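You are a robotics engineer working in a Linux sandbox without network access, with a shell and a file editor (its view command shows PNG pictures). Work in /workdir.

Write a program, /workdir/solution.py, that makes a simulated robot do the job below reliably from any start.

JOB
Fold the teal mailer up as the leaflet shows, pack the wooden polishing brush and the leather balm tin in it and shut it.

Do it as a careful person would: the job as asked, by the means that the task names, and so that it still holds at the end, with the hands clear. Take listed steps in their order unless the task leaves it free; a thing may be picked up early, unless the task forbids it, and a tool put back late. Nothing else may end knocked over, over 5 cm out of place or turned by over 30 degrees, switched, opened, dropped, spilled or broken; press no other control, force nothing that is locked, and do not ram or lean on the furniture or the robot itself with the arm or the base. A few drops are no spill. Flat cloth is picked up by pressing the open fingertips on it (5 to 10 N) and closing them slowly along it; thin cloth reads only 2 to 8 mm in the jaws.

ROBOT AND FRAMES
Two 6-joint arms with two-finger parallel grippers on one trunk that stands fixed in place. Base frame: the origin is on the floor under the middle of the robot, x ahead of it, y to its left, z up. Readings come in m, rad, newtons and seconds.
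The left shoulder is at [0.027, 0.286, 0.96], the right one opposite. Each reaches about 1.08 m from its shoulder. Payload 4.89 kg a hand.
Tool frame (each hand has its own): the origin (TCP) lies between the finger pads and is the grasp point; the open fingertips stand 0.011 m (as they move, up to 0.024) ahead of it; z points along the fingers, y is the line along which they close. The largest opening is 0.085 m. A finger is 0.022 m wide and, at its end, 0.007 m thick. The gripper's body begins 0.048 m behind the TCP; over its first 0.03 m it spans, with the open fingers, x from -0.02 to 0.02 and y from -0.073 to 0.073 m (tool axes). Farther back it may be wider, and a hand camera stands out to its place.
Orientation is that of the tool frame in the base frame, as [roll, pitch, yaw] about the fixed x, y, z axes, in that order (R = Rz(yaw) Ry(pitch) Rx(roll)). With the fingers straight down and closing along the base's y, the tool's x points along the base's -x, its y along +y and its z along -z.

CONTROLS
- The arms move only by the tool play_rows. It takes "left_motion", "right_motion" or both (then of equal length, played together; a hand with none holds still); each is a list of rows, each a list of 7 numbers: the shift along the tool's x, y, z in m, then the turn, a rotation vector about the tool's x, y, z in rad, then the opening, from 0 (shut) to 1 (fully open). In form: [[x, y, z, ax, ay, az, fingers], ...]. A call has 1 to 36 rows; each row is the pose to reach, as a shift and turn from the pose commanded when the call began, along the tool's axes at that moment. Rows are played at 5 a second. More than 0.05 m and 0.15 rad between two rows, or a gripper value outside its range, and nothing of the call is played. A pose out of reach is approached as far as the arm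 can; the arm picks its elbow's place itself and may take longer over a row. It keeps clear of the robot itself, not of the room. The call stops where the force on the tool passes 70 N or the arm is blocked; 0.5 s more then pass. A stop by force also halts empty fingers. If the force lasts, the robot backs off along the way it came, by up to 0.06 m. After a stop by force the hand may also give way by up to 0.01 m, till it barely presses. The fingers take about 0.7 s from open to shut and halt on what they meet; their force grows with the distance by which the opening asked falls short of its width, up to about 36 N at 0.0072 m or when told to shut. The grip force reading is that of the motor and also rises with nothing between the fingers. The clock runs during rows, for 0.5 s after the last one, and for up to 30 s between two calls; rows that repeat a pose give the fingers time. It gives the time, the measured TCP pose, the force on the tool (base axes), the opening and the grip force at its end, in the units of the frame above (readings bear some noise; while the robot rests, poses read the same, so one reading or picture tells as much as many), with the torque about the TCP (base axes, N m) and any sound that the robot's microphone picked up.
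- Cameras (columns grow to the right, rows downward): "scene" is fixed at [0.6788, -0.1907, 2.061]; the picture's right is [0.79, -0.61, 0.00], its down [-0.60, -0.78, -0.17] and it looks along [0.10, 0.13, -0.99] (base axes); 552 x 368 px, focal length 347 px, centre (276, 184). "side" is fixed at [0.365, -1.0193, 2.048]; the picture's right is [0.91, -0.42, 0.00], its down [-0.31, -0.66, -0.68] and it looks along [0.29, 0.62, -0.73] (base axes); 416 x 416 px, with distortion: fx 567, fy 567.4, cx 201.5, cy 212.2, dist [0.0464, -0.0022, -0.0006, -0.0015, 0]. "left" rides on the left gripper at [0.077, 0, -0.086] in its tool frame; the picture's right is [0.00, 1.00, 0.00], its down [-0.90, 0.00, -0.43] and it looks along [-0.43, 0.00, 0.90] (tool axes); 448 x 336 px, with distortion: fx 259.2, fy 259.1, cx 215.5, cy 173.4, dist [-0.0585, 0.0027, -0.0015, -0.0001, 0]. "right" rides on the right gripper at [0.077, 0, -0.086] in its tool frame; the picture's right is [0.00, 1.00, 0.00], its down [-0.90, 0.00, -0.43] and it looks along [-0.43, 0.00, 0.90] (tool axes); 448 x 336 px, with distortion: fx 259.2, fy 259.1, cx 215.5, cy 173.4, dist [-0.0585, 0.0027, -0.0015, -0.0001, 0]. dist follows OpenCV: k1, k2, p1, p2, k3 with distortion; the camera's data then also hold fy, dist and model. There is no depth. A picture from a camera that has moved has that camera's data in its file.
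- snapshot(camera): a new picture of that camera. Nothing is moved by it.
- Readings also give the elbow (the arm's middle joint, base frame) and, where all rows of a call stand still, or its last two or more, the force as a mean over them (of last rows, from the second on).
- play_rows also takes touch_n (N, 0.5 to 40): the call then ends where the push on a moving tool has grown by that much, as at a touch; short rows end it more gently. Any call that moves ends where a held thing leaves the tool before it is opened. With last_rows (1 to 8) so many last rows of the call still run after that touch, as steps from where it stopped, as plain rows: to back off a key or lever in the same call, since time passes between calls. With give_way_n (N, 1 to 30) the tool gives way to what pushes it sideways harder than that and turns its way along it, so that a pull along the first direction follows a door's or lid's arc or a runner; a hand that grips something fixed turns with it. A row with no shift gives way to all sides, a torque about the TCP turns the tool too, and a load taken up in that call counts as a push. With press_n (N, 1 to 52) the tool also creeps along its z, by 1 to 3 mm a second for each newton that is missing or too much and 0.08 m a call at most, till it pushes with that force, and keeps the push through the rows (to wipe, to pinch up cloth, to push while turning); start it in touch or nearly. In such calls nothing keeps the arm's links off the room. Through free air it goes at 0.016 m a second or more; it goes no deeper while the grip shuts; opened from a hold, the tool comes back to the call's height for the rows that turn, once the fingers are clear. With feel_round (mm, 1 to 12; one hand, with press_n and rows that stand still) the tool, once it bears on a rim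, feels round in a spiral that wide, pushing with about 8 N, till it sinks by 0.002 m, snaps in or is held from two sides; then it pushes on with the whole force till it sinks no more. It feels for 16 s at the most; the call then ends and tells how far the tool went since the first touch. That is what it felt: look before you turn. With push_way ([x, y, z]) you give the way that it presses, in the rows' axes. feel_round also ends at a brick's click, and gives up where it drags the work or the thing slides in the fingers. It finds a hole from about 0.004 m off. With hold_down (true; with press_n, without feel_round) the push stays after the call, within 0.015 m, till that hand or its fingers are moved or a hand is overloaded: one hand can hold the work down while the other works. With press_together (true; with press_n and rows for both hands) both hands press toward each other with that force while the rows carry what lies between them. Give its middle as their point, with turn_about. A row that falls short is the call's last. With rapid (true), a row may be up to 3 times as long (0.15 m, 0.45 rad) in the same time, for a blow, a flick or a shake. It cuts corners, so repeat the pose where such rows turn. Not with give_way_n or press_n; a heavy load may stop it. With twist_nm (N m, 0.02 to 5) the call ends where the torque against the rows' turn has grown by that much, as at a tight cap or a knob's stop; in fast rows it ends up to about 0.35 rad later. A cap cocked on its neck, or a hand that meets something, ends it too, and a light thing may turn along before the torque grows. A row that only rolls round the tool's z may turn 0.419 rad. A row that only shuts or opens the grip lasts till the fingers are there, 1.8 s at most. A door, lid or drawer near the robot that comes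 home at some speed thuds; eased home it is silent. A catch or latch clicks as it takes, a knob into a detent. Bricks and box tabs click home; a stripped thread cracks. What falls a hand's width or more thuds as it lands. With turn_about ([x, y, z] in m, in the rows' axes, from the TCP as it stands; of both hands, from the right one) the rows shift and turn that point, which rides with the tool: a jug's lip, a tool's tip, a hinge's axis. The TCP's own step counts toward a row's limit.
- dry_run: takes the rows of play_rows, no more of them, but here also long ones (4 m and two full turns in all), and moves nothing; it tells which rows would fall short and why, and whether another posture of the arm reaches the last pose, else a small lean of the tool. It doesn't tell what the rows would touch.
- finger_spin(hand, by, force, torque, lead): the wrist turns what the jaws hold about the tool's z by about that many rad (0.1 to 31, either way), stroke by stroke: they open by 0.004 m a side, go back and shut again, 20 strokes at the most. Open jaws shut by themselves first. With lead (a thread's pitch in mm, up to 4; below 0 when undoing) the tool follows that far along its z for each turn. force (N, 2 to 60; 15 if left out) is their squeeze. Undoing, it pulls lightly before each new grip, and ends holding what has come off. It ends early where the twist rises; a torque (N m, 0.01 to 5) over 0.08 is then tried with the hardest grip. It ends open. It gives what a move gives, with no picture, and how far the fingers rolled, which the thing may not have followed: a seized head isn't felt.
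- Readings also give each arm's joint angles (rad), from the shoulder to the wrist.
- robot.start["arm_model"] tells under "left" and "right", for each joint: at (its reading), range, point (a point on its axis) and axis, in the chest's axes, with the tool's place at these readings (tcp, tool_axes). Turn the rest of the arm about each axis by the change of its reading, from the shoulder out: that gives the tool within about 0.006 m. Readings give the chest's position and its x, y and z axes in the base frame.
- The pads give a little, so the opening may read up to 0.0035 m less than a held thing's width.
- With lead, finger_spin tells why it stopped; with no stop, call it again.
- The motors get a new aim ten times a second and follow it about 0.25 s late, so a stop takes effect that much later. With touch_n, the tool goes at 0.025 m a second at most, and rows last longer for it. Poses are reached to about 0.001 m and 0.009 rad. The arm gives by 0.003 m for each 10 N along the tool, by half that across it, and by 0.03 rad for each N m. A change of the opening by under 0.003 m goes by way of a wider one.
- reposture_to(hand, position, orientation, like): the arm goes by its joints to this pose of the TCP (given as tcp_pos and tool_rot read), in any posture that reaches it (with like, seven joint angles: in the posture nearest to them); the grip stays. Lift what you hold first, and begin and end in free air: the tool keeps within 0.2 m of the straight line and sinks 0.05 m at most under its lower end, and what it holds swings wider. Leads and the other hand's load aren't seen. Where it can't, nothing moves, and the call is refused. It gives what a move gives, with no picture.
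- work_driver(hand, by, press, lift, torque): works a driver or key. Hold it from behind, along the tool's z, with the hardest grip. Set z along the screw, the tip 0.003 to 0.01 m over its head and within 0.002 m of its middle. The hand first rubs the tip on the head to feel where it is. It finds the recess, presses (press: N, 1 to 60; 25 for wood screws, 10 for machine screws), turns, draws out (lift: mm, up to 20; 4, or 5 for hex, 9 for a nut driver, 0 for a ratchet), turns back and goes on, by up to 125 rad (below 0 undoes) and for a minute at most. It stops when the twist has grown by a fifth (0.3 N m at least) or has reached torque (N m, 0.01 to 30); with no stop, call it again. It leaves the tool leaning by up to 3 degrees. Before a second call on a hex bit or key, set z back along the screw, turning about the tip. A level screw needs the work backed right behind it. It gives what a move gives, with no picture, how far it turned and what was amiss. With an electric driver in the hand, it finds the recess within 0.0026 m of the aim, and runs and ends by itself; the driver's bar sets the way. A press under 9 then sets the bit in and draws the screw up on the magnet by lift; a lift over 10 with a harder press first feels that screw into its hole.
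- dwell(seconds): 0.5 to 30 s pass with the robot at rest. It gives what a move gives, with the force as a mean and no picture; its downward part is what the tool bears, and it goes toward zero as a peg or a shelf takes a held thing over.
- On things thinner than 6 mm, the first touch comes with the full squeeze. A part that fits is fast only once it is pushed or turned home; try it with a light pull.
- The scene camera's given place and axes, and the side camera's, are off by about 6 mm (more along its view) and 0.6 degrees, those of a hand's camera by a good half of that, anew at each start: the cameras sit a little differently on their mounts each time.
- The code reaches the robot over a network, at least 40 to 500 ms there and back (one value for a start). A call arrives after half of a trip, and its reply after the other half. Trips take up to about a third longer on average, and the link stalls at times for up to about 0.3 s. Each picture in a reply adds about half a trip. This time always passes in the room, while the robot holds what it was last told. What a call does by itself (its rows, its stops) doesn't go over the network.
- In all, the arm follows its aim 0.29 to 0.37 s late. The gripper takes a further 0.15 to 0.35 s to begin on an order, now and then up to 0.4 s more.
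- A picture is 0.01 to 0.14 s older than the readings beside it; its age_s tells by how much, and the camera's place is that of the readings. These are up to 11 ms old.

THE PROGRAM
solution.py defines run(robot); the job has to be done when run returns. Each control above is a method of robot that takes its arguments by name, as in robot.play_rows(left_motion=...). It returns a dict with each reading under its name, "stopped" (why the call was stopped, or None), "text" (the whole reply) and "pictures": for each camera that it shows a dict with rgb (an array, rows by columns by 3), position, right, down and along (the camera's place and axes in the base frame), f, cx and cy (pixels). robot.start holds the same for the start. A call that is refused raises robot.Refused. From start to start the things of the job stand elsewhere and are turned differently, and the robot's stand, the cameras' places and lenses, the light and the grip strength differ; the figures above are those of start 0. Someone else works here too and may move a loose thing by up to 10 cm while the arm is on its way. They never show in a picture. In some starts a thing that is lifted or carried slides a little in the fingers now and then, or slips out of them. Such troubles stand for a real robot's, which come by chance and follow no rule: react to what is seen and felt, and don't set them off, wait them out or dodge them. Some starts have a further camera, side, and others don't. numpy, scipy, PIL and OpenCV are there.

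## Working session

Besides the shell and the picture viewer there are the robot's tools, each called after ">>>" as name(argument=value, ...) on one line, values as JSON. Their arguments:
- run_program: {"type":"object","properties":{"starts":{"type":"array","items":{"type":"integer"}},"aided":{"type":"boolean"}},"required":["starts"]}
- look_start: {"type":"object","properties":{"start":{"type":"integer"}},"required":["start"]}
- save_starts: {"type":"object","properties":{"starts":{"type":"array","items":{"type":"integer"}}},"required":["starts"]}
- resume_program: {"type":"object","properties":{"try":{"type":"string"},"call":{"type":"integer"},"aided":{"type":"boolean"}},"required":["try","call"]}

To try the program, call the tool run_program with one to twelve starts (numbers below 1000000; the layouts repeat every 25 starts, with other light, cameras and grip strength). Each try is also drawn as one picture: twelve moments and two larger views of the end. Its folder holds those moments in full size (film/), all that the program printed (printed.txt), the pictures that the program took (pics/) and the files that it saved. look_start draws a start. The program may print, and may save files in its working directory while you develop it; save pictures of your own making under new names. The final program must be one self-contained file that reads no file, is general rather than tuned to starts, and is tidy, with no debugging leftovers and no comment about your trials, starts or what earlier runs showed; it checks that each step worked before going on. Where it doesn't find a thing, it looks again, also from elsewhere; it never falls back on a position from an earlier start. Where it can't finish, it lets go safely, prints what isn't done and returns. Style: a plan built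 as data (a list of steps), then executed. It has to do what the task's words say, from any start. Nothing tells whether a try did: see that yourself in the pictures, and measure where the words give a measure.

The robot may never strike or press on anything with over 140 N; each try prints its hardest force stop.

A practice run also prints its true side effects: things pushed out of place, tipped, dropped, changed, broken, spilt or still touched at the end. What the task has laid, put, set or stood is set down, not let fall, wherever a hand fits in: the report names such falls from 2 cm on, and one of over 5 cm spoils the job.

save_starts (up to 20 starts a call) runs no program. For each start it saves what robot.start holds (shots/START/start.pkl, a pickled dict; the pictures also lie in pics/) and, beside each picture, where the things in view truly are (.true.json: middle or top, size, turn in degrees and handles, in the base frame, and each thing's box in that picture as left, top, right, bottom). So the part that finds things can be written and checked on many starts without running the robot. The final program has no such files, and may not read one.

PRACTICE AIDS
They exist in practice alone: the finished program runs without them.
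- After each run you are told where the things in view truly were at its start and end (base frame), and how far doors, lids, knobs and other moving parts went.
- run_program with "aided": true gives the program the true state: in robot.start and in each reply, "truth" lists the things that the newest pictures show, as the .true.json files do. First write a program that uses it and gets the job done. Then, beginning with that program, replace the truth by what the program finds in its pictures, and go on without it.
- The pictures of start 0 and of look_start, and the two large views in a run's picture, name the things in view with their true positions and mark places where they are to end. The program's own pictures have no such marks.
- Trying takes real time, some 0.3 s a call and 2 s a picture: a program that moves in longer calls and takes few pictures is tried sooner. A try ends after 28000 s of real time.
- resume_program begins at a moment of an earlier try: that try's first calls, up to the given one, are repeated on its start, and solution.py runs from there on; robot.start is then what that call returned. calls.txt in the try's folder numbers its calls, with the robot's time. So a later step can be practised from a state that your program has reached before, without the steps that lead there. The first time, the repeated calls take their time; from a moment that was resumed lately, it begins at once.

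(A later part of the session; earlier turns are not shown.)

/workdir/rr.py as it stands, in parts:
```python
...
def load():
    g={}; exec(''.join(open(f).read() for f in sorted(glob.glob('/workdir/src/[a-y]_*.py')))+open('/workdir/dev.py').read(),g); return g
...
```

View /workdir/v/m.png

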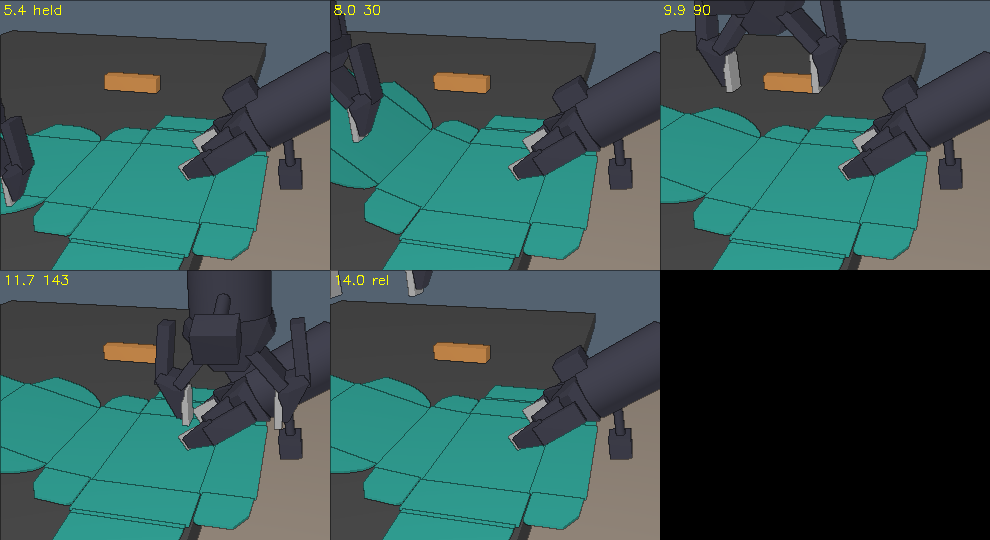

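```bash
cd /workdir; ls; cat src/a_motion.py; cat src/c_fold.py; cat rr.py; cat dev.py
```

```text
dev.py
exp1.py
kin.py
lib0.py
pics
rep.py
rr.py
runs
shots
solution.py
src
start0
tools.py
v
import numpy as np
import cv2
from scipy.spatial.transform import Rotation

HANDS = ("left", "right")
SIDE = {"left": 1, "right": -1}
OTHER = {"left": "right", "right": "left"}
JAWS = 85.0          # widest opening, mm
PAD = 11.0           # half a finger's width, mm
FINGER = 6.5         # a finger's thickness at its end, mm


class Failed(Exception):
    """A step could not be done."""


def cos(deg):
    return np.cos(np.radians(deg))


def sin(deg):
    return np.sin(np.radians(deg))


def ramp(x, x0, x1):
    """0 before x0, 1 after x1, linear in between."""
    return float(np.clip((x - x0) / (x1 - x0), 0, 1))


def tip_reach(gap):
    """How far the fingertips stand ahead of the TCP at this opening (mm)."""
    return np.sqrt(57.5 ** 2 - (gap / 2 - 5.7) ** 2) - 33.1


def attitude(camera, lean=(0, 0)):
    """Fingers down, the hand camera toward the bearing `camera`, the wrist then leant by `lean` (degrees along u, v)."""
    down = np.array([[cos(camera), sin(camera), 0], [sin(camera), -cos(camera), 0], [0, 0, -1]])
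    return Rotation.from_rotvec(np.radians([-lean[1], lean[0], 0])).as_matrix() @ down


class Frame:
    """A frame on the counter top, in mm: u ahead, v to the left, w up."""

    def __init__(self, x, y, z, yaw):
        self.origin = np.array([x, y, z], float)
        self.yaw = float(yaw)
        self.R = Rotation.from_euler("z", yaw, degrees=True).as_matrix()

    def world(self, points):
        return self.origin + np.asarray(points, float) @ self.R.T / 1000

    def local(self, points):
        return (np.asarray(points, float) - self.origin) @ self.R * 1000

    def pose(self, place, camera, lean=(0, 0), gap=0.0, point=(0, 0), side=1):
        """Hand pose that puts `point` of the fingertips' plane (tool x, y) at `place`; side -1 mirrors it in v."""
        R = self.R @ attitude(side * camera, (lean[0], side * lean[1]))
        offset = np.array([point[0], side * point[1], tip_reach(gap)]) / 1000
        return self.world([place[0], side * place[1], place[2]]) - R @ offset, R, gap


def between(a, b, step=45.0):
    """Poses from a (left out) to b, at most `step` mm and one row's turn apart."""
    turn = Rotation.from_matrix(a[1].T @ b[1]).as_rotvec()
    most = 0.41 if np.hypot(turn[0], turn[1]) < 1e-5 else 0.145
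    n = int(np.ceil(max(np.linalg.norm(b[0] - a[0]) * 1000 / step, np.linalg.norm(turn) / most, 1)))
    return [(a[0] + (b[0] - a[0]) * k / n, a[1] @ Rotation.from_rotvec(turn * k / n).as_matrix(), b[2])
            for k in range(1, n + 1)]


def lifted(pose, mm):
    return pose[0] + [0, 0, mm / 1000], pose[1], pose[2]


class Hands:
    """Keeps the commanded poses and turns lists of poses into rows."""

    def __init__(self, robot):
        self.robot = robot
        self.reply = robot.start
        self.aim = {h: (*self.measured(h), min(JAWS, self.width(h))) for h in HANDS}

    def measured(self, hand):
        return (np.array(self.reply[hand + "_tcp_pos"]),
                Rotation.from_euler("xyz", self.reply[hand + "_tool_rot"]).as_matrix())

    def width(self, hand):
        return self.reply[hand + "_width"] * 1000

    def force(self, hand):
        return np.array(self.reply.get(hand + "_mean force", self.reply[hand + "_contact_force"]))

    def move(self, left=None, right=None, step=45.0, **options):
        """Takes each hand through its list of poses, both at once. Returns why it stopped, or None."""
        paths = {}
        for hand, poses in zip(HANDS, (left, right)):
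            if poses:
                stations = [self.aim[hand]] + list(poses)
                paths[hand] = [p for a, b in zip(stations, stations[1:]) for p in between(a, b, step)]
        count = max(len(p) for p in paths.values())
        for first in range(0, count, 36):
            rows, ends = {}, {}
            for hand, path in paths.items():
                part = (path + path[-1:] * count)[first:min(first + 36, count)]
                p0, R0, _ = self.aim[hand]
                rows[hand + "_motion"] = [
                    [*map(float, R0.T @ (p - p0)), *map(float, Rotation.from_matrix(R0.T @ R).as_rotvec()), gap / JAWS]
                    for p, R, gap in part]
                ends[hand] = part[-1]
            self.reply = self.robot.play_rows(**rows, **options)
            self.aim.update(ends)
            if self.reply["stopped"] or "press_n" in options:
                for hand in paths:
                    self.aim[hand] = (*self.measured(hand), ends[hand][2])
            if self.reply["stopped"]:
                return self.reply["stopped"]
        return None

    def one(self, hand, poses, **options):
        return self.move(**{hand: poses}, **options)

    def press_down(self, hand, newtons):
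        way = self.aim[hand][1].T @ [0, 0, -1]
        self.one(hand, [self.aim[hand]] * 3, press_n=newtons, hold_down=True, push_way=[float(x) for x in way])


# The mailer's dimensions in its own frame (mm): creases and free edges.
HALF_DEPTH, HALF_WIDTH, HEIGHT, CARD = 63.5, 103.3, 63.0, 3.0
EAR_CREASE, SIDE_LENGTH, WALL_TOP = 100.0, 130.0, 6.7


def edge_arc(angle, length, squeeze, slide):
    """Where a fingertip must be (outward of the crease, up) to swing a panel by its free edge.

    It first presses the edge toward the crease, then slides `slide` mm down behind the panel."""
    edge = length - squeeze * (1 - ramp(angle, 50, 90))
    under = slide * ramp(angle, 45, 90)
    if angle <= 90:
        return edge * cos(angle) + CARD / 2 * sin(angle), max(edge * sin(angle) - under, 0) - 0.3
    edge -= under
    return edge * cos(angle) + CARD / 2 * sin(angle), CARD / 2 + edge * sin(angle) - CARD / 2 * cos(angle)


def raise_back_wall(job):
    box, hands = job.box, job.hands
    hold = lambda w: box.pose((-30, -45, w), 180, (-55, 0), JAWS, (PAD, 0))
    def at(out, up, tilt=4):
        return box.pose((HALF_DEPTH + out, 116, up), 90, (tilt, 0), JAWS, (0, JAWS / 2))
    hands.move(left=[at(185, 60), at(185, 8)], right=[hold(50), hold(8)])
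    hands.move(left=[at(182, 0)], right=[hold(CARD)])
    hands.press_down("right", 30)
    job.log('held')
    arc = lambda angles: [at(*edge_arc(a, 175, 4, 22)) for a in angles]
    hands.one("left", [at(177, -0.3)] + arc([0, 0, 1.5, 3, 6, 10, 15, 22, 30]))
    job.log('30')
    hands.one("left", arc([40, 50, 60, 70, 80, 90]))
    job.log('90')
    hands.one("left", arc([100, 110, 120, 130, 137, 143]))
    job.log('143')
    hands.one("left", arc([130, 115, 100, 85]) + [at(75, 150), at(75, 215)])
    job.log('rel')
import glob,pickle,copy,numpy as np,mujoco
from rep import Rep
def load():
    g={}; exec(''.join(open(f).read() for f in sorted(glob.glob('/workdir/src/[a-y]_*.py')))+open('/workdir/dev.py').read(),g); return g
def save(r,name):
    d={k:copy.deepcopy(getattr(r,k)) for k in ('mx','cmd','lag','g','gt','lock','q')}; d.update(qpos=r.d.qpos.copy(),eq=r.d.eq_active.copy(),t=r.d.time); pickle.dump(d,open(f'/workdir/v/{name}.pk','wb'))
def restore(name,**kw):
    r=Rep(**kw); d=pickle.load(open(f'/workdir/v/{name}.pk','rb')); r.d.qpos[:]=d.pop('qpos'); r.d.eq_active[:]=d.pop('eq'); r.d.time=d.pop('t'); r.d.qvel[:]=0
    for k,v in d.items(): setattr(r,k,v)
    am=r.start['arm_model']; r.start=r.dwell(.2); r.start['arm_model']=am; r.report(); return r
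def job(r,g,pic=True):
    j=g['DevJob'](r); j.pic=pic
    for h in ('left','right'): j.hands.aim[h]=(*r.cmd[h],r.gt[h]*85)
    return j
SH={'front wall':'F','back wall':'B','lid':'Lid','tuck flap':'T','left front ear':'lfe','right front ear':'rfe','left back ear':'lbe','right back ear':'rbe','left outer wall':'lo','right outer wall':'ro','left wall top':'lt','right wall top':'rt','left inner wall':'li','right inner wall':'ri','left lid wing':'lw','right lid wing':'rw'}
def truth(r): return {t['name']:t for t in r.get('truth',[])}
class DevJob:
    def __init__(s,robot):
        s.robot=robot; s.hands=Hands(robot); s.T={}; s.rep=hasattr(robot,'report'); s.pic=False
        if 'left_tcp_pos' in robot.start: s.true_box()
    def true_box(s):
        m=truth(s.hands.reply)['teal mailer']; s.box=Frame(*m['centre'][:2],0.82,m['yaw']+90)
    def log(s,tag):
        r=s.hands.reply; T=truth(r); m=T.get('teal mailer')
        b=(s.box.local(m['centre']).round().astype(int).tolist(),round(m['yaw']+90-s.box.yaw),m['tilt']) if m else None
        print(f"{tag} t={r.get('t',0):.0f}",b,' '.join(f"{k}={T['teal mailer '+n]['now']:.0f}" for n,k in SH.items() if 'teal mailer '+n in T and abs(T['teal mailer '+n]['now'])>1.5),'L',s.hands.force('left').round().astype(int).tolist(),'R',s.hands.force('right').round().astype(int).tolist(),(r['stopped'] or '')[:60],*[l[:110] for l in r['text'].split('\n') if l and not l.startswith(('t:','left_','right_','chest','left joints','right joints','stopped'))])
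        if s.rep:
            print(s.robot.report())
            if s.pic: s.robot.keep(tag)
```

```bash
cd /workdir; cat rep.py
```

```text
"""My own rough model of the cell (measured dimensions), for designing motions."""
import numpy as np, mujoco, cv2, pickle, copy
from scipy.spatial.transform import Rotation as Rot
from kin import load
TZ=0.82
def sym(P): return P+[(u,-v) for u,v in P]
EAR=[(67,100),(67,155),(71,159.5),(109,159.5),(122,136),(124.5,100)]
WING=[(128,91.5),(130,100),(135,111.5),(150,128),(165,138),(182,146),(225,146),(243,91.5)]
def fl(P,su=1,sv=1): return [(u*su,v*sv) for u,v in P]
# name: parent, pivot(u,v), axis, polygon, crease length
PAN={'front wall':('base',(-63.5,0),(0,1,0),sym([(-63.5,100),(-127,100)]),200),
 'back wall':('base',(63.5,0),(0,-1,0),sym([(63.5,100),(126.5,100)]),200),
 'lid':('back wall',(126.5,0),(0,-1,0),sym([(126.5,91.5),(250.3,91.5)]),183),
 'tuck flap':('lid',(250.3,0),(0,-1,0),sym([(250.3,87.5),(290,87.5),(302,82),(307.5,70)]),175)}
for n,s in (('left',1),('right',-1)):
    PAN[n+' front ear']=('front wall',(-96,99.9*s),(s,0,0),fl(EAR,-1,s),58)
    PAN[n+' back ear']=('back wall',(96,99.9*s),(s,0,0),fl(EAR,1,s),58)
    PAN[n+' lid wing']=('lid',(187,91.5*s),(s,0,0),fl(WING,1,s),115)
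    PAN[n+' outer wall']=('base',(0,103.3*s),(s,0,0),fl([(-65,103.3),(65,103.3),(65,166.2),(-65,166.2)],1,s),130)
    PAN[n+' wall top']=(n+' outer wall',(0,166.2*s),(s,0,0),fl([(-61,166.2),(61,166.2),(61,172.9),(-61,172.9)],1,s),122)
    PAN[n+' inner wall']=(n+' wall top',(0,172.9*s),(s,0,0),fl([(-61,172.9),(61,172.9),(58,233.3),(-58,233.3)],1,s),122)
def S(a): return ' '.join(f'{x:.6g}' for x in np.ravel(a))
def build(box,brush,tin,muf,mut,muc):
    meshes=[]
    def mesh(V): meshes.append(f'<mesh name="m{len(meshes)}" vertex="{S(np.array(V)/1000)}"/>'); return f'm{len(meshes)-1}'
    def body(n):
        par,pv,ax,P,L=PAN[n]; pp=(0,0) if par=='base' else PAN[par][1]
        m=mesh([(u-pv[0],v-pv[1],z) for u,v in P for z in (-1.45,1.45)])
        x=f'<body name="{n}" pos="{S(np.r_[np.subtract(pv,pp),0]/1000)}"><joint name="{n}" axis="{S(ax)}" range="-1.5 3.05" armature="{L*2e-7}" damping="{L*1.5e-5}"/><geom name="{n}" class="card" type="mesh" mesh="{m}"/>'
        return x+''.join(body(k) for k in PAN if PAN[k][0]==n)+'</body>'
    def hand(h):
        x=f'<body name="{h}_t" mocap="true"><site name="{h}_t"/></body><body name="{h}" gravcomp="1"><joint type="free" name="{h}" /><inertial pos="0 0 0" mass="2" diaginertia=".01 .01 .01"/><site name="{h}"/>'
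        m=mesh([(a*x_,b*y_,z) for x_,y_,z in ((14,15,-48),(20,42,-85),(30,37,-100)) for a in (1,-1) for b in (1,-1)])
        x+=f'<body name="{h}b"><geom mass="1e-6" name="{h} palm" class="h" type="mesh" mesh="{m}"/><geom mass="1e-6" name="{h} wrist" class="h" type="cylinder" size=".038 .1" pos="0 0 -.2"/>'
        x+=f'<geom mass="1e-6" name="{h} camera" class="h" type="box" size=".014 .018 .014" pos=".083 0 -.097" euler="0 -0.44 0"/><geom mass="1e-6" name="{h} bracket" class="h" type="capsule" size=".006" fromto=".035 0 -.12 .075 0 -.102"/><geom mass="1e-6" name="{h} block" class="h" type="box" size=".012 .018 .019" pos="-.044 0 -.099"/></body>'
        for s in (1,-1):
            m=mesh([(a*w,s*y,z) for y,z,w in ((-1,38.4,7.5),(5.5,38.4,7.5),(5.5,6,13.5),(24,-4,13.5),(18,-12,13.5),(-6,-5,13.5),(-1,7,13.5)) for a in (1,-1)])
            x+=f'<body name="{h}{s}" gravcomp="1"><joint name="{h}{s}y" type="slide" axis="0 {s} 0" armature=".5"/><joint name="{h}{s}z" type="slide" axis="0 0 1" armature=".5"/><geom mass=".05" name="{h} pad{s}" class="h" rgba=".7 .7 .7 1" type="box" size=".011 .0034 .01875" pos="0 {s*-.0041} .02565"/><geom mass=".05" name="{h} foll{s}" class="h" type="mesh" mesh="{m}"/></body>'
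            for nm,py,pz,sz,ps in (('link',13.2,-77.5,'.0195 .0055 .03','0 0 .028'),('coup',0,0,'.013 .006 .03','0 0 .025')):
                x+=f'<body name="{h}{s}{nm}" pos="0 {s*py/1000} {pz/1000}"><geom name="{h} {nm}{s}" class="h" type="box" size="{sz}" pos="{ps}" mass="1e-6"/></body>'
        x+='</body>'
        for i in range(4): x+=f'<body name="{h}a{i}" mocap="true"><geom name="{h} arm{i}" type="capsule" size="{[.055,.04,.04,.04][i]} {[.21,.196,.085,.07][i]}" contype="0" conaffinity="0" group="1" rgba=".6 .7 .8 1"/></body>'
        return x
    act=''
    for h in ('left','right'):
        for i,(k,c) in enumerate(((6700,230),(6700,230),(3300,160),(33,1.1),(33,1.1),(33,1.1))):
            act+=f'<position name="{h}{i}" site="{h}" refsite="{h}_t" gear="{S(np.eye(6)[i])}" kp="{k}" kv="{c}"/>'
        for s in (1,-1): act+=f'<position name="{h}{s}y" joint="{h}{s}y" kp="10000" kv="120" forcerange="-36 36"/><position name="{h}{s}z" joint="{h}{s}z" kp="40000" kv="250"/>'
    q=lambda a:S([np.cos(a/2),0,0,np.sin(a/2)])
    W=f'''<geom name="table" type="box" size=".4 .9 .02" pos="1.0 0 {TZ-.02}" rgba=".3 .3 .3 1" friction="{mut}" priority="1" contype="7" conaffinity="7"/><geom type="plane" size="3 3 1" rgba=".6 .55 .5 1"/>
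<body name="base" pos="{box[0]} {box[1]} {TZ+.0015}" quat="{q(box[2])}"><freejoint name="base"/><geom name="base" class="card" type="box" size=".0635 .1033 .00145"/>{''.join(body(k) for k in PAN if PAN[k][0]=='base')}</body>
<body name="brush" pos="{brush[0]} {brush[1]} {TZ+.0146}" quat="{q(brush[2])}"><freejoint name="brush"/><geom name="brush" type="box" size=".055 .016 .0145" mass=".05" rgba=".8 .55 .3 1"/></body>
<body name="tin" pos="{tin[0]} {tin[1]} {TZ+.0121}"><freejoint name="tin"/><geom name="tin" type="cylinder" size=".027 .012" mass=".06" rgba=".1 .4 .15 1"/></body>{hand('left')}{hand('right')}'''
    eq=''.join(f'<connect name="{n}" body1="{n} inner wall" body2="base" anchor="0 {s*.0604} 0" active="false" solref=".01 1"/>' for n,s in (('left',1),('right',-1)))
    ex=''.join(f'<exclude body1="{h}1" body2="{h}-1"/>' for h in ('left','right'))
    return f'''<mujoco><compiler angle="radian"/><option timestep="0.001" integrator="implicitfast" cone="elliptic" impratio="10"/>
<default><geom solref=".004 1" solimp=".95 .99 .001" friction="{muc}"/><default class="card"><geom density="170" rgba=".2 .65 .6 1"/></default><default class="h"><geom rgba=".25 .25 .3 1" friction="{muf}" priority="2"/></default></default>
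<asset>{''.join(meshes)}</asset><worldbody>{W}</worldbody><equality>{eq}</equality><contact>{ex}</contact><actuator>{act}</actuator></mujoco>'''
H=('left','right')
class Refused(Exception): pass
class Rep:
    Refused=Refused
    def __init__(s,box=(0.689,-0.041,0.035),brush=(0.834,-0.378,0),tin=(0.765,0.296),muf=0.7,mut=0.4,muc=0.4,plateau=1.0,verbose=True):
        s.m=m=mujoco.MjModel.from_xml_string(build(box,brush,tin,muf,mut,muc)); s.d=d=mujoco.MjData(m)
        s.arm=load(); s.q={h:s.arm[h].at.copy() for h in H}; s.plateau=plateau; s.verbose=verbose
        s.names=list(PAN); s.j=np.array([m.joint(n).id for n in PAN]); s.qa=m.jnt_qposadr[s.j]; s.L=np.array([PAN[n][4] for n in PAN])/1000
        s.mx=np.zeros(len(PAN)); s.cmd={}; s.lag={}; s.g={}; s.gt={}; s.hold={h:None for h in H}; s.frames=[]; s.rec=None; s.lock={h:False for h in H}
        for i,n in enumerate(('left','right')): m.eq_data[i,3:6]=[0,(.0966,-.0966)[i],.0025]
        for h,p in (('left',[0.55,0.2,1.1]),('right',[0.55,-0.25,1.1])):
            R=np.diag([-1.,1,-1]); s.cmd[h]=(np.array(p),R); s.lag[h]=(np.array(p),Rot.from_matrix(R)); s.g[h]=s.gt[h]=1.0
            a=m.joint(h).qposadr[0]; d.qpos[a:a+7]=np.r_[p,0,0,1,0]
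            for k in (1,-1): d.joint(f'{h}{k}y').qpos=.05; d.joint(f'{h}{k}z').qpos=-.0334
        s.stat={}; s.warn=set(); s.tick({h:s.cmd[h] for h in H}); s.start=s.reply(None); s.start['arm_model']=pickle.load(open('/workdir/shots/0/start.pkl','rb'))['arm_model']
    def force(s,h):
        a=s.m.actuator(h+'0').id; return -s.lag[h][1].as_matrix()@s.d.actuator_force[a:a+3]
    def pose(s,h): b=s.d.body(h); return b.xpos.copy(), b.xmat.reshape(3,3).copy()
    def tick(s,aim,dt=0.01):
        m,d=s.m,s.d
        for h in H:
            p,R=aim[h]; p0,r0=s.lag[h]; k=dt/0.1
            s.lag[h]=(p0+(p-p0)*k, r0*Rot.from_rotvec((r0.inv()*Rot.from_matrix(R)).as_rotvec()*k))
            i=m.body(h+'_t').mocapid[0]; d.mocap_pos[i]=s.lag[h][0]; d.mocap_quat[i]=s.lag[h][1].as_quat(scalar_first=True)
            s.g[h]+=np.clip(s.gt[h]-s.g[h],-dt/0.7,dt/0.7)
            for k in (1,-1):
                y=d.joint(f'{h}{k}y').qpos[0]; Ly=np.clip(y-.0132,-.01,.038); z=-.0775+np.sqrt(.0575**2-Ly**2)
                d.actuator(f'{h}{k}y').ctrl=.0075+s.g[h]*.0425; d.actuator(f'{h}{k}z').ctrl=z
                a=np.arcsin(Ly/.0575); m.body(f'{h}{k}link').quat=[np.cos(a/2),-k*np.sin(a/2),0,0]
                th=.7-a-.13; e=np.array([.0306+.0318*np.cos(th),-.0835+.0318*np.sin(th)]); f=np.array([y+.018,z-.0065]); a=np.arctan2(*(f-e))
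                b=m.body(f'{h}{k}coup'); b.pos=[0,k*e[0],e[1]]; b.quat=[np.cos(a/2),-k*np.sin(a/2),0,0]
        q=d.qpos[s.qa]; s.mx=np.maximum(s.mx,q); rest=np.maximum(0,0.555*(s.mx-np.radians(9)))
        m.qpos_spring[s.qa]=rest; m.jnt_stiffness[s.j]=s.L*np.minimum(3.8,s.plateau/np.maximum(s.mx-rest,1e-3))
        mujoco.mj_step(m,d,10)
        for i,h in enumerate(H):
            if not s.lock[h]:
                b=d.body(h+' inner wall'); c=d.body('base')
                e=c.xmat.reshape(3,3).T@(b.xpos+b.xmat.reshape(3,3)@m.eq_data[i,:3]-c.xpos)-m.eq_data[i,3:6]
                if np.linalg.norm(e)<.002: s.lock[h]=True; d.eq_active[i]=1; s.sound.append('click')
        n=round(d.time*100)
        if n%5==0:
            f=np.zeros(6); acc={}
            for i in range(d.ncon):
                c=d.contact[i]; a,b=m.geom(c.geom1).name,m.geom(c.geom2).name
                ha,hb=m.geom_priority[c.geom1]==2,m.geom_priority[c.geom2]==2
                if ha or hb:
                    if hb: a,b=b,a
                    mujoco.mj_contactForce(m,d,i,f); k=a.rstrip('-1')+'>'+b; acc[k]=acc.get(k,0)+f[0]
            for k,v in acc.items(): s.stat[k]=max(s.stat.get(k,0),v)
        if n%20==0: s.arms()
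        if s.rec and n%s.rec==0: s.keep()
    sound=[]
    def arms(s):
        seg={}
        for h in H:
            p,R=s.lag[h][0],s.lag[h][1].as_matrix(); q,e=s.arm[h].ik(p,R,s.q[h],it=12); s.q[h]=q
            if e>.002: s.warn.add(h+' out of reach')
            if abs(np.sin(q[5]))<.2: s.warn.add(h+' wrist singular')
            if q[3]<.25: s.warn.add(h+' stretched')
            _,_,P,A=s.arm[h].fk(q); o=P[3]-P[2]; o=A[2]*(o@A[2])
            u=(P[4]-P[3])/np.linalg.norm(P[4]-P[3]); w=(P[5]-P[4])/np.linalg.norm(P[5]-P[4])
            seg[h]=[(P[1],P[2],.055),(P[2]+o,P[3],.04),(P[3]-u*.03,P[4]+u*.01,.04),(P[4]-w*.04,P[5],.04),(P[5]-R[:,2]*.02,p-R[:,2]*.12,.04),(p-R[:,2]*.06+R[:,1]*.045,p-R[:,2]*.06-R[:,1]*.045,.025),(p-R[:,2]*.06,p,.02),(p+R@[.083,0,-.097],p+R@[.04,0,-.12],.02)]
            for i in range(4):
                a,b,_=seg[h][i]; k=s.m.body(f'{h}a{i}').mocapid[0]; s.d.mocap_pos[k]=(a+b)/2; qq=np.zeros(4); mujoco.mju_quatZ2Vec(qq,b-a); s.d.mocap_quat[k]=qq
                if min(a[2],b[2])-.045<TZ and max(a[0],b[0])>.55: s.warn.add(f'{h} arm{i} near table')
        t=np.linspace(0,1,12)[:,None]
        pts={h:(np.concatenate([a+(b-a)*t for a,b,r in seg[h]]),np.repeat([r for a,b,r in seg[h]],12)) for h in H}
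        Dm=np.linalg.norm(pts['left'][0][:,None]-pts['right'][0][None],axis=2)-pts['left'][1][:,None]-pts['right'][1][None]
        s.gap=min(getattr(s,'gap',9),Dm.min())
    def play_rows(s,left_motion=None,right_motion=None,touch_n=None,press_n=None,push_way=(0,0,1),hold_down=False,**kw):
        M={h:np.array(r,float) for h,r in zip(H,(left_motion,right_motion)) if r is not None}; c0=dict(s.cmd); s.sound=[]; stopped=None
        dur=np.full(len(next(iter(M.values()))),0.2); assert len(dur)<=36
        for h,r in M.items():
            s.hold[h]=None; r=M[h]=np.r_[[np.r_[np.zeros(6),s.gt[h]]],r]; dp=np.linalg.norm(np.diff(r[:,:3],axis=0),axis=1)
            rv=(Rot.from_rotvec(r[:-1,3:6]).inv()*Rot.from_rotvec(r[1:,3:6])).as_rotvec(); da=np.linalg.norm(rv,axis=1); roll=np.linalg.norm(rv[:,:2],axis=1)<1e-3
            k=3 if kw.get('rapid') else 1
            if dp.max()>.05*k+1e-9 or (da>np.where(roll,.419,.15*k)).any(): raise Refused(f'row too long {dp.max()} {da.max()}')
            if touch_n: dur=np.maximum(dur,dp/.025)
            dur=np.where((dp<1e-6)&(da<1e-6),np.maximum(dur,np.abs(np.diff(r[:,6]))*.7+.3*(np.diff(r[:,6])!=0)),dur)
        f0={h:s.force(h) for h in M}; creep={h:0. for h in M}; off={h:np.zeros(3) for h in M}
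        def creeping():
            for h in M if press_n else ():
                w=c0[h][1]@np.array(push_way,float); w/=np.linalg.norm(w); f=-s.force(h)@w
                off[h]=off[h]+w*np.clip((press_n-f)*.0012,-.02,.02)*.01
        for i,T in enumerate(dur):
            n=int(round(T/.01))
            for k in range(1,n+1):
                creeping()
                for h,r in M.items():
                    x=r[i]+(r[i+1]-r[i])*k/n; ra,rb=Rot.from_rotvec(r[i,3:6]),Rot.from_rotvec(r[i+1,3:6])
                    s.cmd[h]=(c0[h][0]+c0[h][1]@x[:3]+off[h],c0[h][1]@(ra*Rot.from_rotvec((ra.inv()*rb).as_rotvec()*k/n)).as_matrix()); s.gt[h]=r[i+1,6] if k>=15 or i and r[i,6]==r[i+1,6] else s.gt[h]
                s.tick(s.cmd)
                for h in M:
                    if np.linalg.norm(s.force(h))>70: stopped='force'
                    if touch_n and np.linalg.norm(s.force(h)-f0[h])>touch_n: stopped='the force on the tool changed by as much as was asked'
                if stopped: break
            if stopped:
                for h in M: s.cmd[h]=s.pose(h)
                break
        for k in range(65):
            if press_n and not stopped:
                o=dict(off); creeping()
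                for h in M: s.cmd[h]=(s.cmd[h][0]+off[h]-o[h],s.cmd[h][1])
            s.tick(s.cmd)
        return s.reply(stopped)
    def dwell(s,seconds):
        for k in range(int(seconds*100)): s.tick(s.cmd)
        return s.reply(None)
    def snapshot(s,camera): r=s.reply(None); return r
    def boxpose(s):
        b=s.d.body('base'); R=b.xmat.reshape(3,3); return b.xpos.copy(),np.arctan2(R[1,0],R[0,0]),np.degrees(np.arccos(min(1,R[2,2])))
    def reply(s,stopped):
        r={'stopped':stopped,'t':s.d.time,'text':' '.join(s.sound),'pictures':{}}
        for h in H:
            p,R=s.pose(h); r[h+'_tcp_pos']=p.tolist(); r[h+'_tool_rot']=Rot.from_matrix(R).as_euler('xyz').tolist(); r[h+'_contact_force']=s.force(h).round(1).tolist()
            r[h+'_width']=float(s.d.joint(h+'1y').qpos[0]+s.d.joint(h+'-1y').qpos[0]-.015); r[h+'_joint angles']=s.q[h].round(2).tolist(); r[h+'_grasp_force']=abs(float(s.d.actuator(h+'1y').force[0]))
        p,a,t=s.boxpose(); T=[dict(name='teal mailer',centre=p.round(4).tolist(),yaw=round(np.degrees(a)-90,1),tilt=round(t))]
        T+=[dict(name='teal mailer '+n,now=np.degrees(s.d.qpos[a])) for n,a in zip(PAN,s.qa)]
        for n,k,o in (('wooden polishing brush','brush',-90),('leather balm tin','tin',0)):
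            b=s.d.body(k); T.append(dict(name=n,centre=b.xpos.round(4).tolist(),yaw=np.degrees(np.arctan2(b.xmat[3],b.xmat[0]))+o))
        r['truth']=T; return r
    def report(s):
        t='   contacts '+', '.join(f'{k}:{v:.0f}' for k,v in s.stat.items() if v>.3)+f' | gap {getattr(s,"gap",9)*1000:.0f} '+' '.join(s.warn); s.stat={}; s.warn=set(); s.gap=9; return t
    def render(s,eye,at,W=330,Hh=270,f=520):
        m,d=s.m,s.d; mujoco.mj_forward(m,d); eye=np.array(eye,float); a=at-eye; a/=np.linalg.norm(a); r=np.cross(a,[0,0,1]); r/=np.linalg.norm(r); dn=np.cross(a,r)
        U,V=np.meshgrid(np.arange(W)-W/2,np.arange(Hh)-Hh/2); Dv=(a+U[...,None]*r/f+V[...,None]*dn/f).reshape(-1,3); Dv/=np.linalg.norm(Dv,axis=1)[:,None]
        g=np.zeros(len(Dv),np.int32); dist=np.zeros(len(Dv)); N=np.zeros(Dv.size)
        mujoco.mj_multiRay(m,d,eye,Dv.ravel(),np.array([1,s.showarms,0,0,0,0],np.uint8),1,-1,g,dist,N,len(Dv),1e6)
        N=N.reshape(-1,3); sh=.55+.3*np.abs(N@[.3,.5,.81])+.25*np.abs((N*Dv).sum(1)); im=(m.geom_rgba[g,:3]*sh[:,None]).reshape(Hh,W,3); g=g.reshape(Hh,W)
        e=(g!=np.roll(g,1,0))|(g!=np.roll(g,1,1)); im[e]*=.55
        return (np.clip(im[...,::-1],0,1)*255).astype(np.uint8)
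    showarms=0
    views=[(-.45,.45,.5)]
    def keep(s,tag=''):
        c=s.boxpose()[0]+[0,0,.06]
        for v in s.views:
            im=s.render(c+v,c).copy(); cv2.putText(im,f'{s.d.time:.1f} {tag}',(3,14),0,.45,(0,255,255),1); s.frames.append(im)
    def sheet(s,cols=4,out='/workdir/v/m.png'):
        from tools import montage; montage(s.frames,cols,out); s.frames=[]
```

View /workdir/start0/pics/000_side.png

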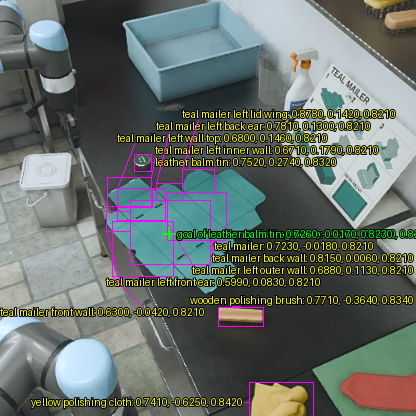

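```bash
cd /workdir; cat lib0.py | head -80; cat tools.py; python3 -c "
import json
T=json.load(open('shots/0/pics/000_scene.true.json'))
for t in (T if isinstance(T,list) else T['things']): print(json.dumps(t)[:420])
"
```

```text
import numpy as np, cv2, json
from scipy.spatial.transform import Rotation as Rot, Slerp
def rpy(r): return Rot.from_euler('xyz', r).as_matrix()
def frame(z, y=None, x=None):
    z=np.array(z,float); z/=np.linalg.norm(z)
    if y is not None:
        y=np.array(y,float); y-=z*(y@z); y/=np.linalg.norm(y); x=np.cross(y,z)
    else:
        x=np.array(x,float); x-=z*(x@z); x/=np.linalg.norm(x); y=np.cross(z,x)
    return np.stack([x,y,z],1)
class Bot:
    def __init__(s, robot):
        s.r=robot; s.last=robot.start
        s.cmd={}; s.grip={}
        for h in ('left','right'):
            s.sync(h); s.grip[h]=min(1,s.last[h+'_width']/0.085)
    def pose(s,h): return np.array(s.last[h+'_tcp_pos']), rpy(s.last[h+'_tool_rot'])
    def sync(s,h): s.cmd[h]=s.pose(h)
    def go(s, step=0.045, rstep=0.13, opts={}, **goals):
        # goals: hand=(p,R,grip)
        n=1
        for h,(p,R,g) in goals.items():
            p0,R0=s.cmd[h]
            n=max(n,int(np.ceil(np.linalg.norm(np.array(p)-p0)/step)),int(np.ceil(Rot.from_matrix(R0.T@R).magnitude()/rstep)))
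        paths={}
        for h,(p,R,g) in goals.items():
            p0,R0=s.cmd[h]; rv=Rot.from_matrix(R0.T@R).as_rotvec()
            paths[h]=[(p0+(np.array(p)-p0)*k/n, R0@Rot.from_rotvec(rv*k/n).as_matrix(), s.grip[h] if g is None else g) for k in range(1,n+1)]
        return s.play(paths,opts)
    def play(s,paths,opts={}):
        n=len(next(iter(paths.values())))
        for a in range(0,n,36):
            kw={}
            for h,P in paths.items():
                p0,R0=s.cmd[h]
                kw[h+'_motion']=[[*map(float,R0.T@(p-p0)),*map(float,Rot.from_matrix(R0.T@R).as_rotvec()),float(g)] for p,R,g in P[a:a+36]]
            s.last=s.r.play_rows(**kw,**opts)
            for h,P in paths.items():
                p,R,g=P[a:a+36][-1]; s.cmd[h]=(np.array(p),R); s.grip[h]=g
            if s.last['stopped']:
                print('STOP',s.last['stopped'])
                for h in paths: s.sync(h)
                break
        return s.last
SH={'front wall':'F','back wall':'B','lid':'Lid','tuck flap':'T','left front ear':'lfe','right front ear':'rfe','left back ear':'lbe','right back ear':'rbe','left outer wall':'lo','right outer wall':'ro','left wall top':'lt','right wall top':'rt','left inner wall':'li','right inner wall':'ri','left lid wing':'lw','right lid wing':'rw'}
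def truth(r): return {t['name']:t for t in r.get('truth',[])}
def show(tag,r):
    T=truth(r); m=T.get('teal mailer',{})
    print(f"{tag} t={r.get('t',0):.0f}", m.get('centre'),m.get('yaw'),m.get('tilt'),' '.join(f"{s}={T['teal mailer '+n]['now']:.0f}" for n,s in SH.items() if 'teal mailer '+n in T and abs(T['teal mailer '+n]['now'])>0.5),'FL',r.get('left_mean force',r.get('left_contact_force')),'FR',r.get('right_mean force',r.get('right_contact_force')))
class Box:
    def __init__(s,r):
        T=truth(r); m=T['teal mailer']; s.set(m['centre'],np.radians(m['yaw']+90))
    def set(s,c,a):
        s.o=np.array([c[0],c[1],0.82]); s.R=Rot.from_euler('z',a).as_matrix()
    def p(s,u,v,w): return s.o+s.R@np.array([u,v,w])/1000
    def inv(s,p): return (np.array(p)-s.o)@s.R*1000
    def tool(s,tip,z,y,g=0,ext=0.024):
        R=s.R@frame(z,y=y); return (s.p(*tip)-R[:,2]*ext,R,g)
import cv2, numpy as np, glob, sys
def montage(files, cols, out, scale=1.0, labels=None):
    ims=[cv2.imread(f) if isinstance(f,str) else f for f in files]
    ims=[cv2.resize(i,None,fx=scale,fy=scale,interpolation=cv2.INTER_CUBIC if scale>1 else cv2.INTER_AREA) for i in ims]
    h=max(i.shape[0] for i in ims); w=max(i.shape[1] for i in ims)
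    rows=(len(ims)+cols-1)//cols
    M=np.zeros((rows*h,cols*w,3),np.uint8)
    for k,i in enumerate(ims):
        r,c=divmod(k,cols); M[r*h:r*h+i.shape[0],c*w:c*w+i.shape[1]]=i
        if labels: cv2.putText(M,str(labels[k]),(c*w+3,r*h+14),0,0.5,(0,255,255),1)
    cv2.imwrite(out,M)
import json
def loadpic(f):
    c=json.load(open(f.replace('.png','.json'))); c['bgr']=cv2.imread(f); c['rgb']=c['bgr'][...,::-1]; return c
def project(c,P):
    P=np.asarray(P,float)-np.array(c['position'])
    z=P@np.array(c['along']); x=P@np.array(c['right'])/z; y=P@np.array(c['down'])/z
    if 'dist' in c:
        k1,k2,p1,p2,k3=c['dist']; r2=x*x+y*y; s=1+k1*r2+k2*r2**2+k3*r2**3
        x,y=x*s+2*p1*x*y+p2*(r2+2*x*x), y*s+p1*(r2+2*y*y)+2*p2*x*y
    return np.stack([c['cx']+c['f']*x,c['cy']+c.get('fy',c['f'])*y],-1)
{"name": "teal mailer", "centre": [0.723, -0.018, 0.821], "size": [0.206, 0.128, 0.003], "yaw": -75.0, "tilt": 0, "foot_top_z": [0.82, 0.823], "box": [222, 164, 289, 227]}
{"name": "wooden polishing brush", "centre": [0.771, -0.364, 0.834], "size": [0.032, 0.11, 0.029], "yaw": -119.0, "tilt": 0, "foot_top_z": [0.82, 0.849], "box": [311, 258, 344, 272]}
{"name": "teal mailer inside", "top": [0.726, -0.017, 0.823], "size": [0.162, 0.101], "yaw": -75.0}
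{"name": "leather balm tin", "centre": [0.752, 0.274, 0.832], "size": [0.054, 0.054, 0.024], "yaw": -93.0, "tilt": 0, "foot_top_z": [0.82, 0.843], "box": [205, 120, 220, 135]}
{"name": "teal mailer left front ear", "centre": [0.599, 0.083, 0.821], "handles": [[0.597, 0.106, 0.821]], "moves": "turns", "axis": [0.97, 0.25, 0.0], "pivot": [0.604, 0.054, 0.821], "now": -0.0, "shut_open": [90.0, 0.0], "box": [201, 184, 221, 206]}
{"name": "teal mailer left inner wall", "centre": [0.671, 0.179, 0.821], "handles": [[0.665, 0.202, 0.821]], "moves": "turns", "axis": [0.97, 0.25, 0.0], "pivot": [0.679, 0.149, 0.821], "now": 0.0, "shut_open": [90.0, 0.0], "box": [195, 144, 228, 179]}
{"name": "teal mailer left wall top", "centre": [0.68, 0.146, 0.821], "moves": "turns", "axis": [0.97, 0.25, 0.0], "pivot": [0.681, 0.143, 0.821], "now": 0.0, "shut_open": [90.0, 0.0], "box": [207, 154, 229, 180]}
{"name": "teal mailer left outer wall", "centre": [0.688, 0.113, 0.821], "moves": "turns", "axis": [0.97, 0.25, 0.0], "pivot": [0.696, 0.082, 0.821], "now": 0.0, "shut_open": [90.0, 0.0], "box": [207, 154, 243, 192]}
{"name": "teal mailer front wall", "centre": [0.63, -0.042, 0.821], "moves": "turns", "axis": [-0.25, 0.97, 0.0], "pivot": [0.661, -0.034, 0.821], "now": 0.0, "shut_open": [90.0, 0.0], "box": [211, 193, 266, 241]}
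{"name": "teal mailer left back ear", "centre": [0.781, 0.13, 0.821], "handles": [[0.771, 0.152, 0.821]], "moves": "turns", "axis": [0.97, 0.25, 0.0], "pivot": [0.79, 0.103, 0.821], "now": 0.0, "shut_open": [90.0, 0.0], "box": [233, 145, 254, 164]}
{"name": "teal mailer back wall", "centre": [0.815, 0.006, 0.821], "moves": "turns", "axis": [0.25, -0.97, 0.0], "pivot": [0.784, -0.002, 0.821], "now": -0.0, "shut_open": [90.0, 0.0], "box": [244, 151, 299, 198]}
{"name": "yellow polishing cloth", "centre": [0.741, -0.625, 0.842], "corners": [[0.726, -0.528, 0.821], [0.66, -0.684, 0.823], [0.773, -0.693, 0.849], [0.791, -0.587, 0.833]], "top_z": 0.889, "box": [347, 309, 393, 364]}
{"name": "teal mailer left lid wing", "centre": [0.878, 0.142, 0.821], "handles": [[0.885, 0.167, 0.821]], "moves": "turns", "axis": [0.97, 0.25, 0.0], "pivot": [0.881, 0.118, 0.821], "now": 0.0, "shut_open": [90.0, 0.0], "box": [253, 123, 276, 151]}
```

```bash
cd /workdir; ls runs; cat runs/009*/calls.txt | head -20; ls runs/009*/pics | head -20; python3 -c "
import json
for s in range(25):
    T=json.load(open(f'shots/{s}/pics/000_scene.true.json'))
    T={t['name']:t for t in (T if isinstance(T,list) else T['things'])}
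    m=T['teal mailer']; print(s,m['centre'],m['yaw']+90,T['wooden polishing brush']['centre'],T['leather balm tin']['centre'] if 'leather balm tin' in T else None)
"
```

```text
003_start0
004_start0
005_start23
006_start23
007_start23
008_start23
009_start23
1 3.8 s play_rows
2 3.9 s snapshot
3 5.6 s play_rows
4 5.7 s snapshot
5 9.2 s play_rows
6 9.3 s snapshot
7 13.1 s play_rows
8 14.4 s play_rows
9 16.0 s play_rows
10 16.1 s snapshot
11 18.4 s play_rows
12 21.0 s play_rows
13 23.8 s play_rows
14 25.4 s play_rows
15 27.1 s play_rows
16 28.6 s play_rows
17 30.2 s play_rows
18 31.4 s play_rows
19 34.1 s play_rows
20 36.1 s play_rows
000_left.json
000_left.png
000_right.json
000_right.png
000_scene.json
000_scene.png
000_side.json
000_side.png
002_left.json
002_left.png
005_left.json
005_left.png
007_left.json
007_left.png
012_scene.json
012_scene.png
030_side.json
030_side.png
0 [0.723, -0.018, 0.821] 15.0 [0.771, -0.364, 0.834] [0.752, 0.274, 0.832]
1 [0.76, -0.09, 0.821] -13.0 [0.844, -0.354, 0.834] [0.8, 0.32, 0.832]
2 [0.729, -0.076, 0.821] 23.0 [0.838, -0.345, 0.834] [0.783, 0.265, 0.832]
3 [0.746, -0.016, 0.821] -28.0 [0.742, -0.357, 0.834] [0.774, 0.289, 0.832]
4 [0.751, 0.0, 0.821] -19.0 [0.768, -0.357, 0.834] [0.798, 0.313, 0.832]
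5 [0.735, 0.01, 0.821] 36.0 [0.822, -0.365, 0.834] [0.796, 0.32, 0.832]
6 [0.759, 0.015, 0.821] 1.0 [0.847, -0.346, 0.834] [0.776, 0.309, 0.832]
7 [0.747, -0.087, 0.821] 1.0 [0.773, -0.383, 0.834] [0.792, 0.314, 0.832]
8 [0.751, 0.015, 0.821] -36.0 [0.845, -0.383, 0.834] [0.767, 0.271, 0.832]
9 [0.73, -0.089, 0.821] 1.0 [0.785, -0.373, 0.834] [0.757, 0.315, 0.832]
10 [0.715, -0.022, 0.821] -13.0 [0.746, -0.352, 0.834] [0.782, 0.301, 0.832]
11 [0.743, -0.029, 0.821] -15.0 [0.761, -0.392, 0.834] [0.762, 0.261, 0.832]
12 [0.763, -0.035, 0.821] 32.0 [0.749, -0.339, 0.834] [0.803, 0.273, 0.832]
13 [0.714, -0.06, 0.821] -8.0 [0.765, -0.376, 0.834] [0.768, 0.291, 0.832]
14 [0.735, -0.012, 0.821] 28.0 [0.828, -0.391, 0.834] [0.774, 0.295, 0.832]
15 [0.743, -0.028, 0.821] 15.0 [0.852, -0.338, 0.834] [0.787, 0.31, 0.832]
16 [0.755, 0.004, 0.821] -33.0 [0.743, -0.344, 0.834] [0.783, 0.281, 0.832]
17 [0.736, -0.068, 0.821] -18.0 [0.841, -0.388, 0.834] [0.758, 0.287, 0.832]
18 [0.763, -0.023, 0.821] -25.0 [0.785, -0.373, 0.834] [0.782, 0.277, 0.832]
19 [0.736, -0.041, 0.821] -34.0 [0.818, -0.357, 0.834] [0.754, 0.262, 0.832]
20 [0.708, -0.025, 0.821] -6.0 [0.809, -0.349, 0.834] [0.761, 0.29, 0.832]
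21 [0.736, -0.09, 0.821] 10.0 [0.766, -0.374, 0.834] [0.784, 0.266, 0.832]
22 [0.758, -0.075, 0.821] -23.0 [0.837, -0.382, 0.834] [0.785, 0.274, 0.832]
23 [0.689, -0.041, 0.821] 2.0 [0.834, -0.378, 0.834] [0.765, 0.296, 0.832]
24 [0.751, 0.011, 0.821] 25.0 [0.831, -0.369, 0.834] [0.779, 0.269, 0.832]
```

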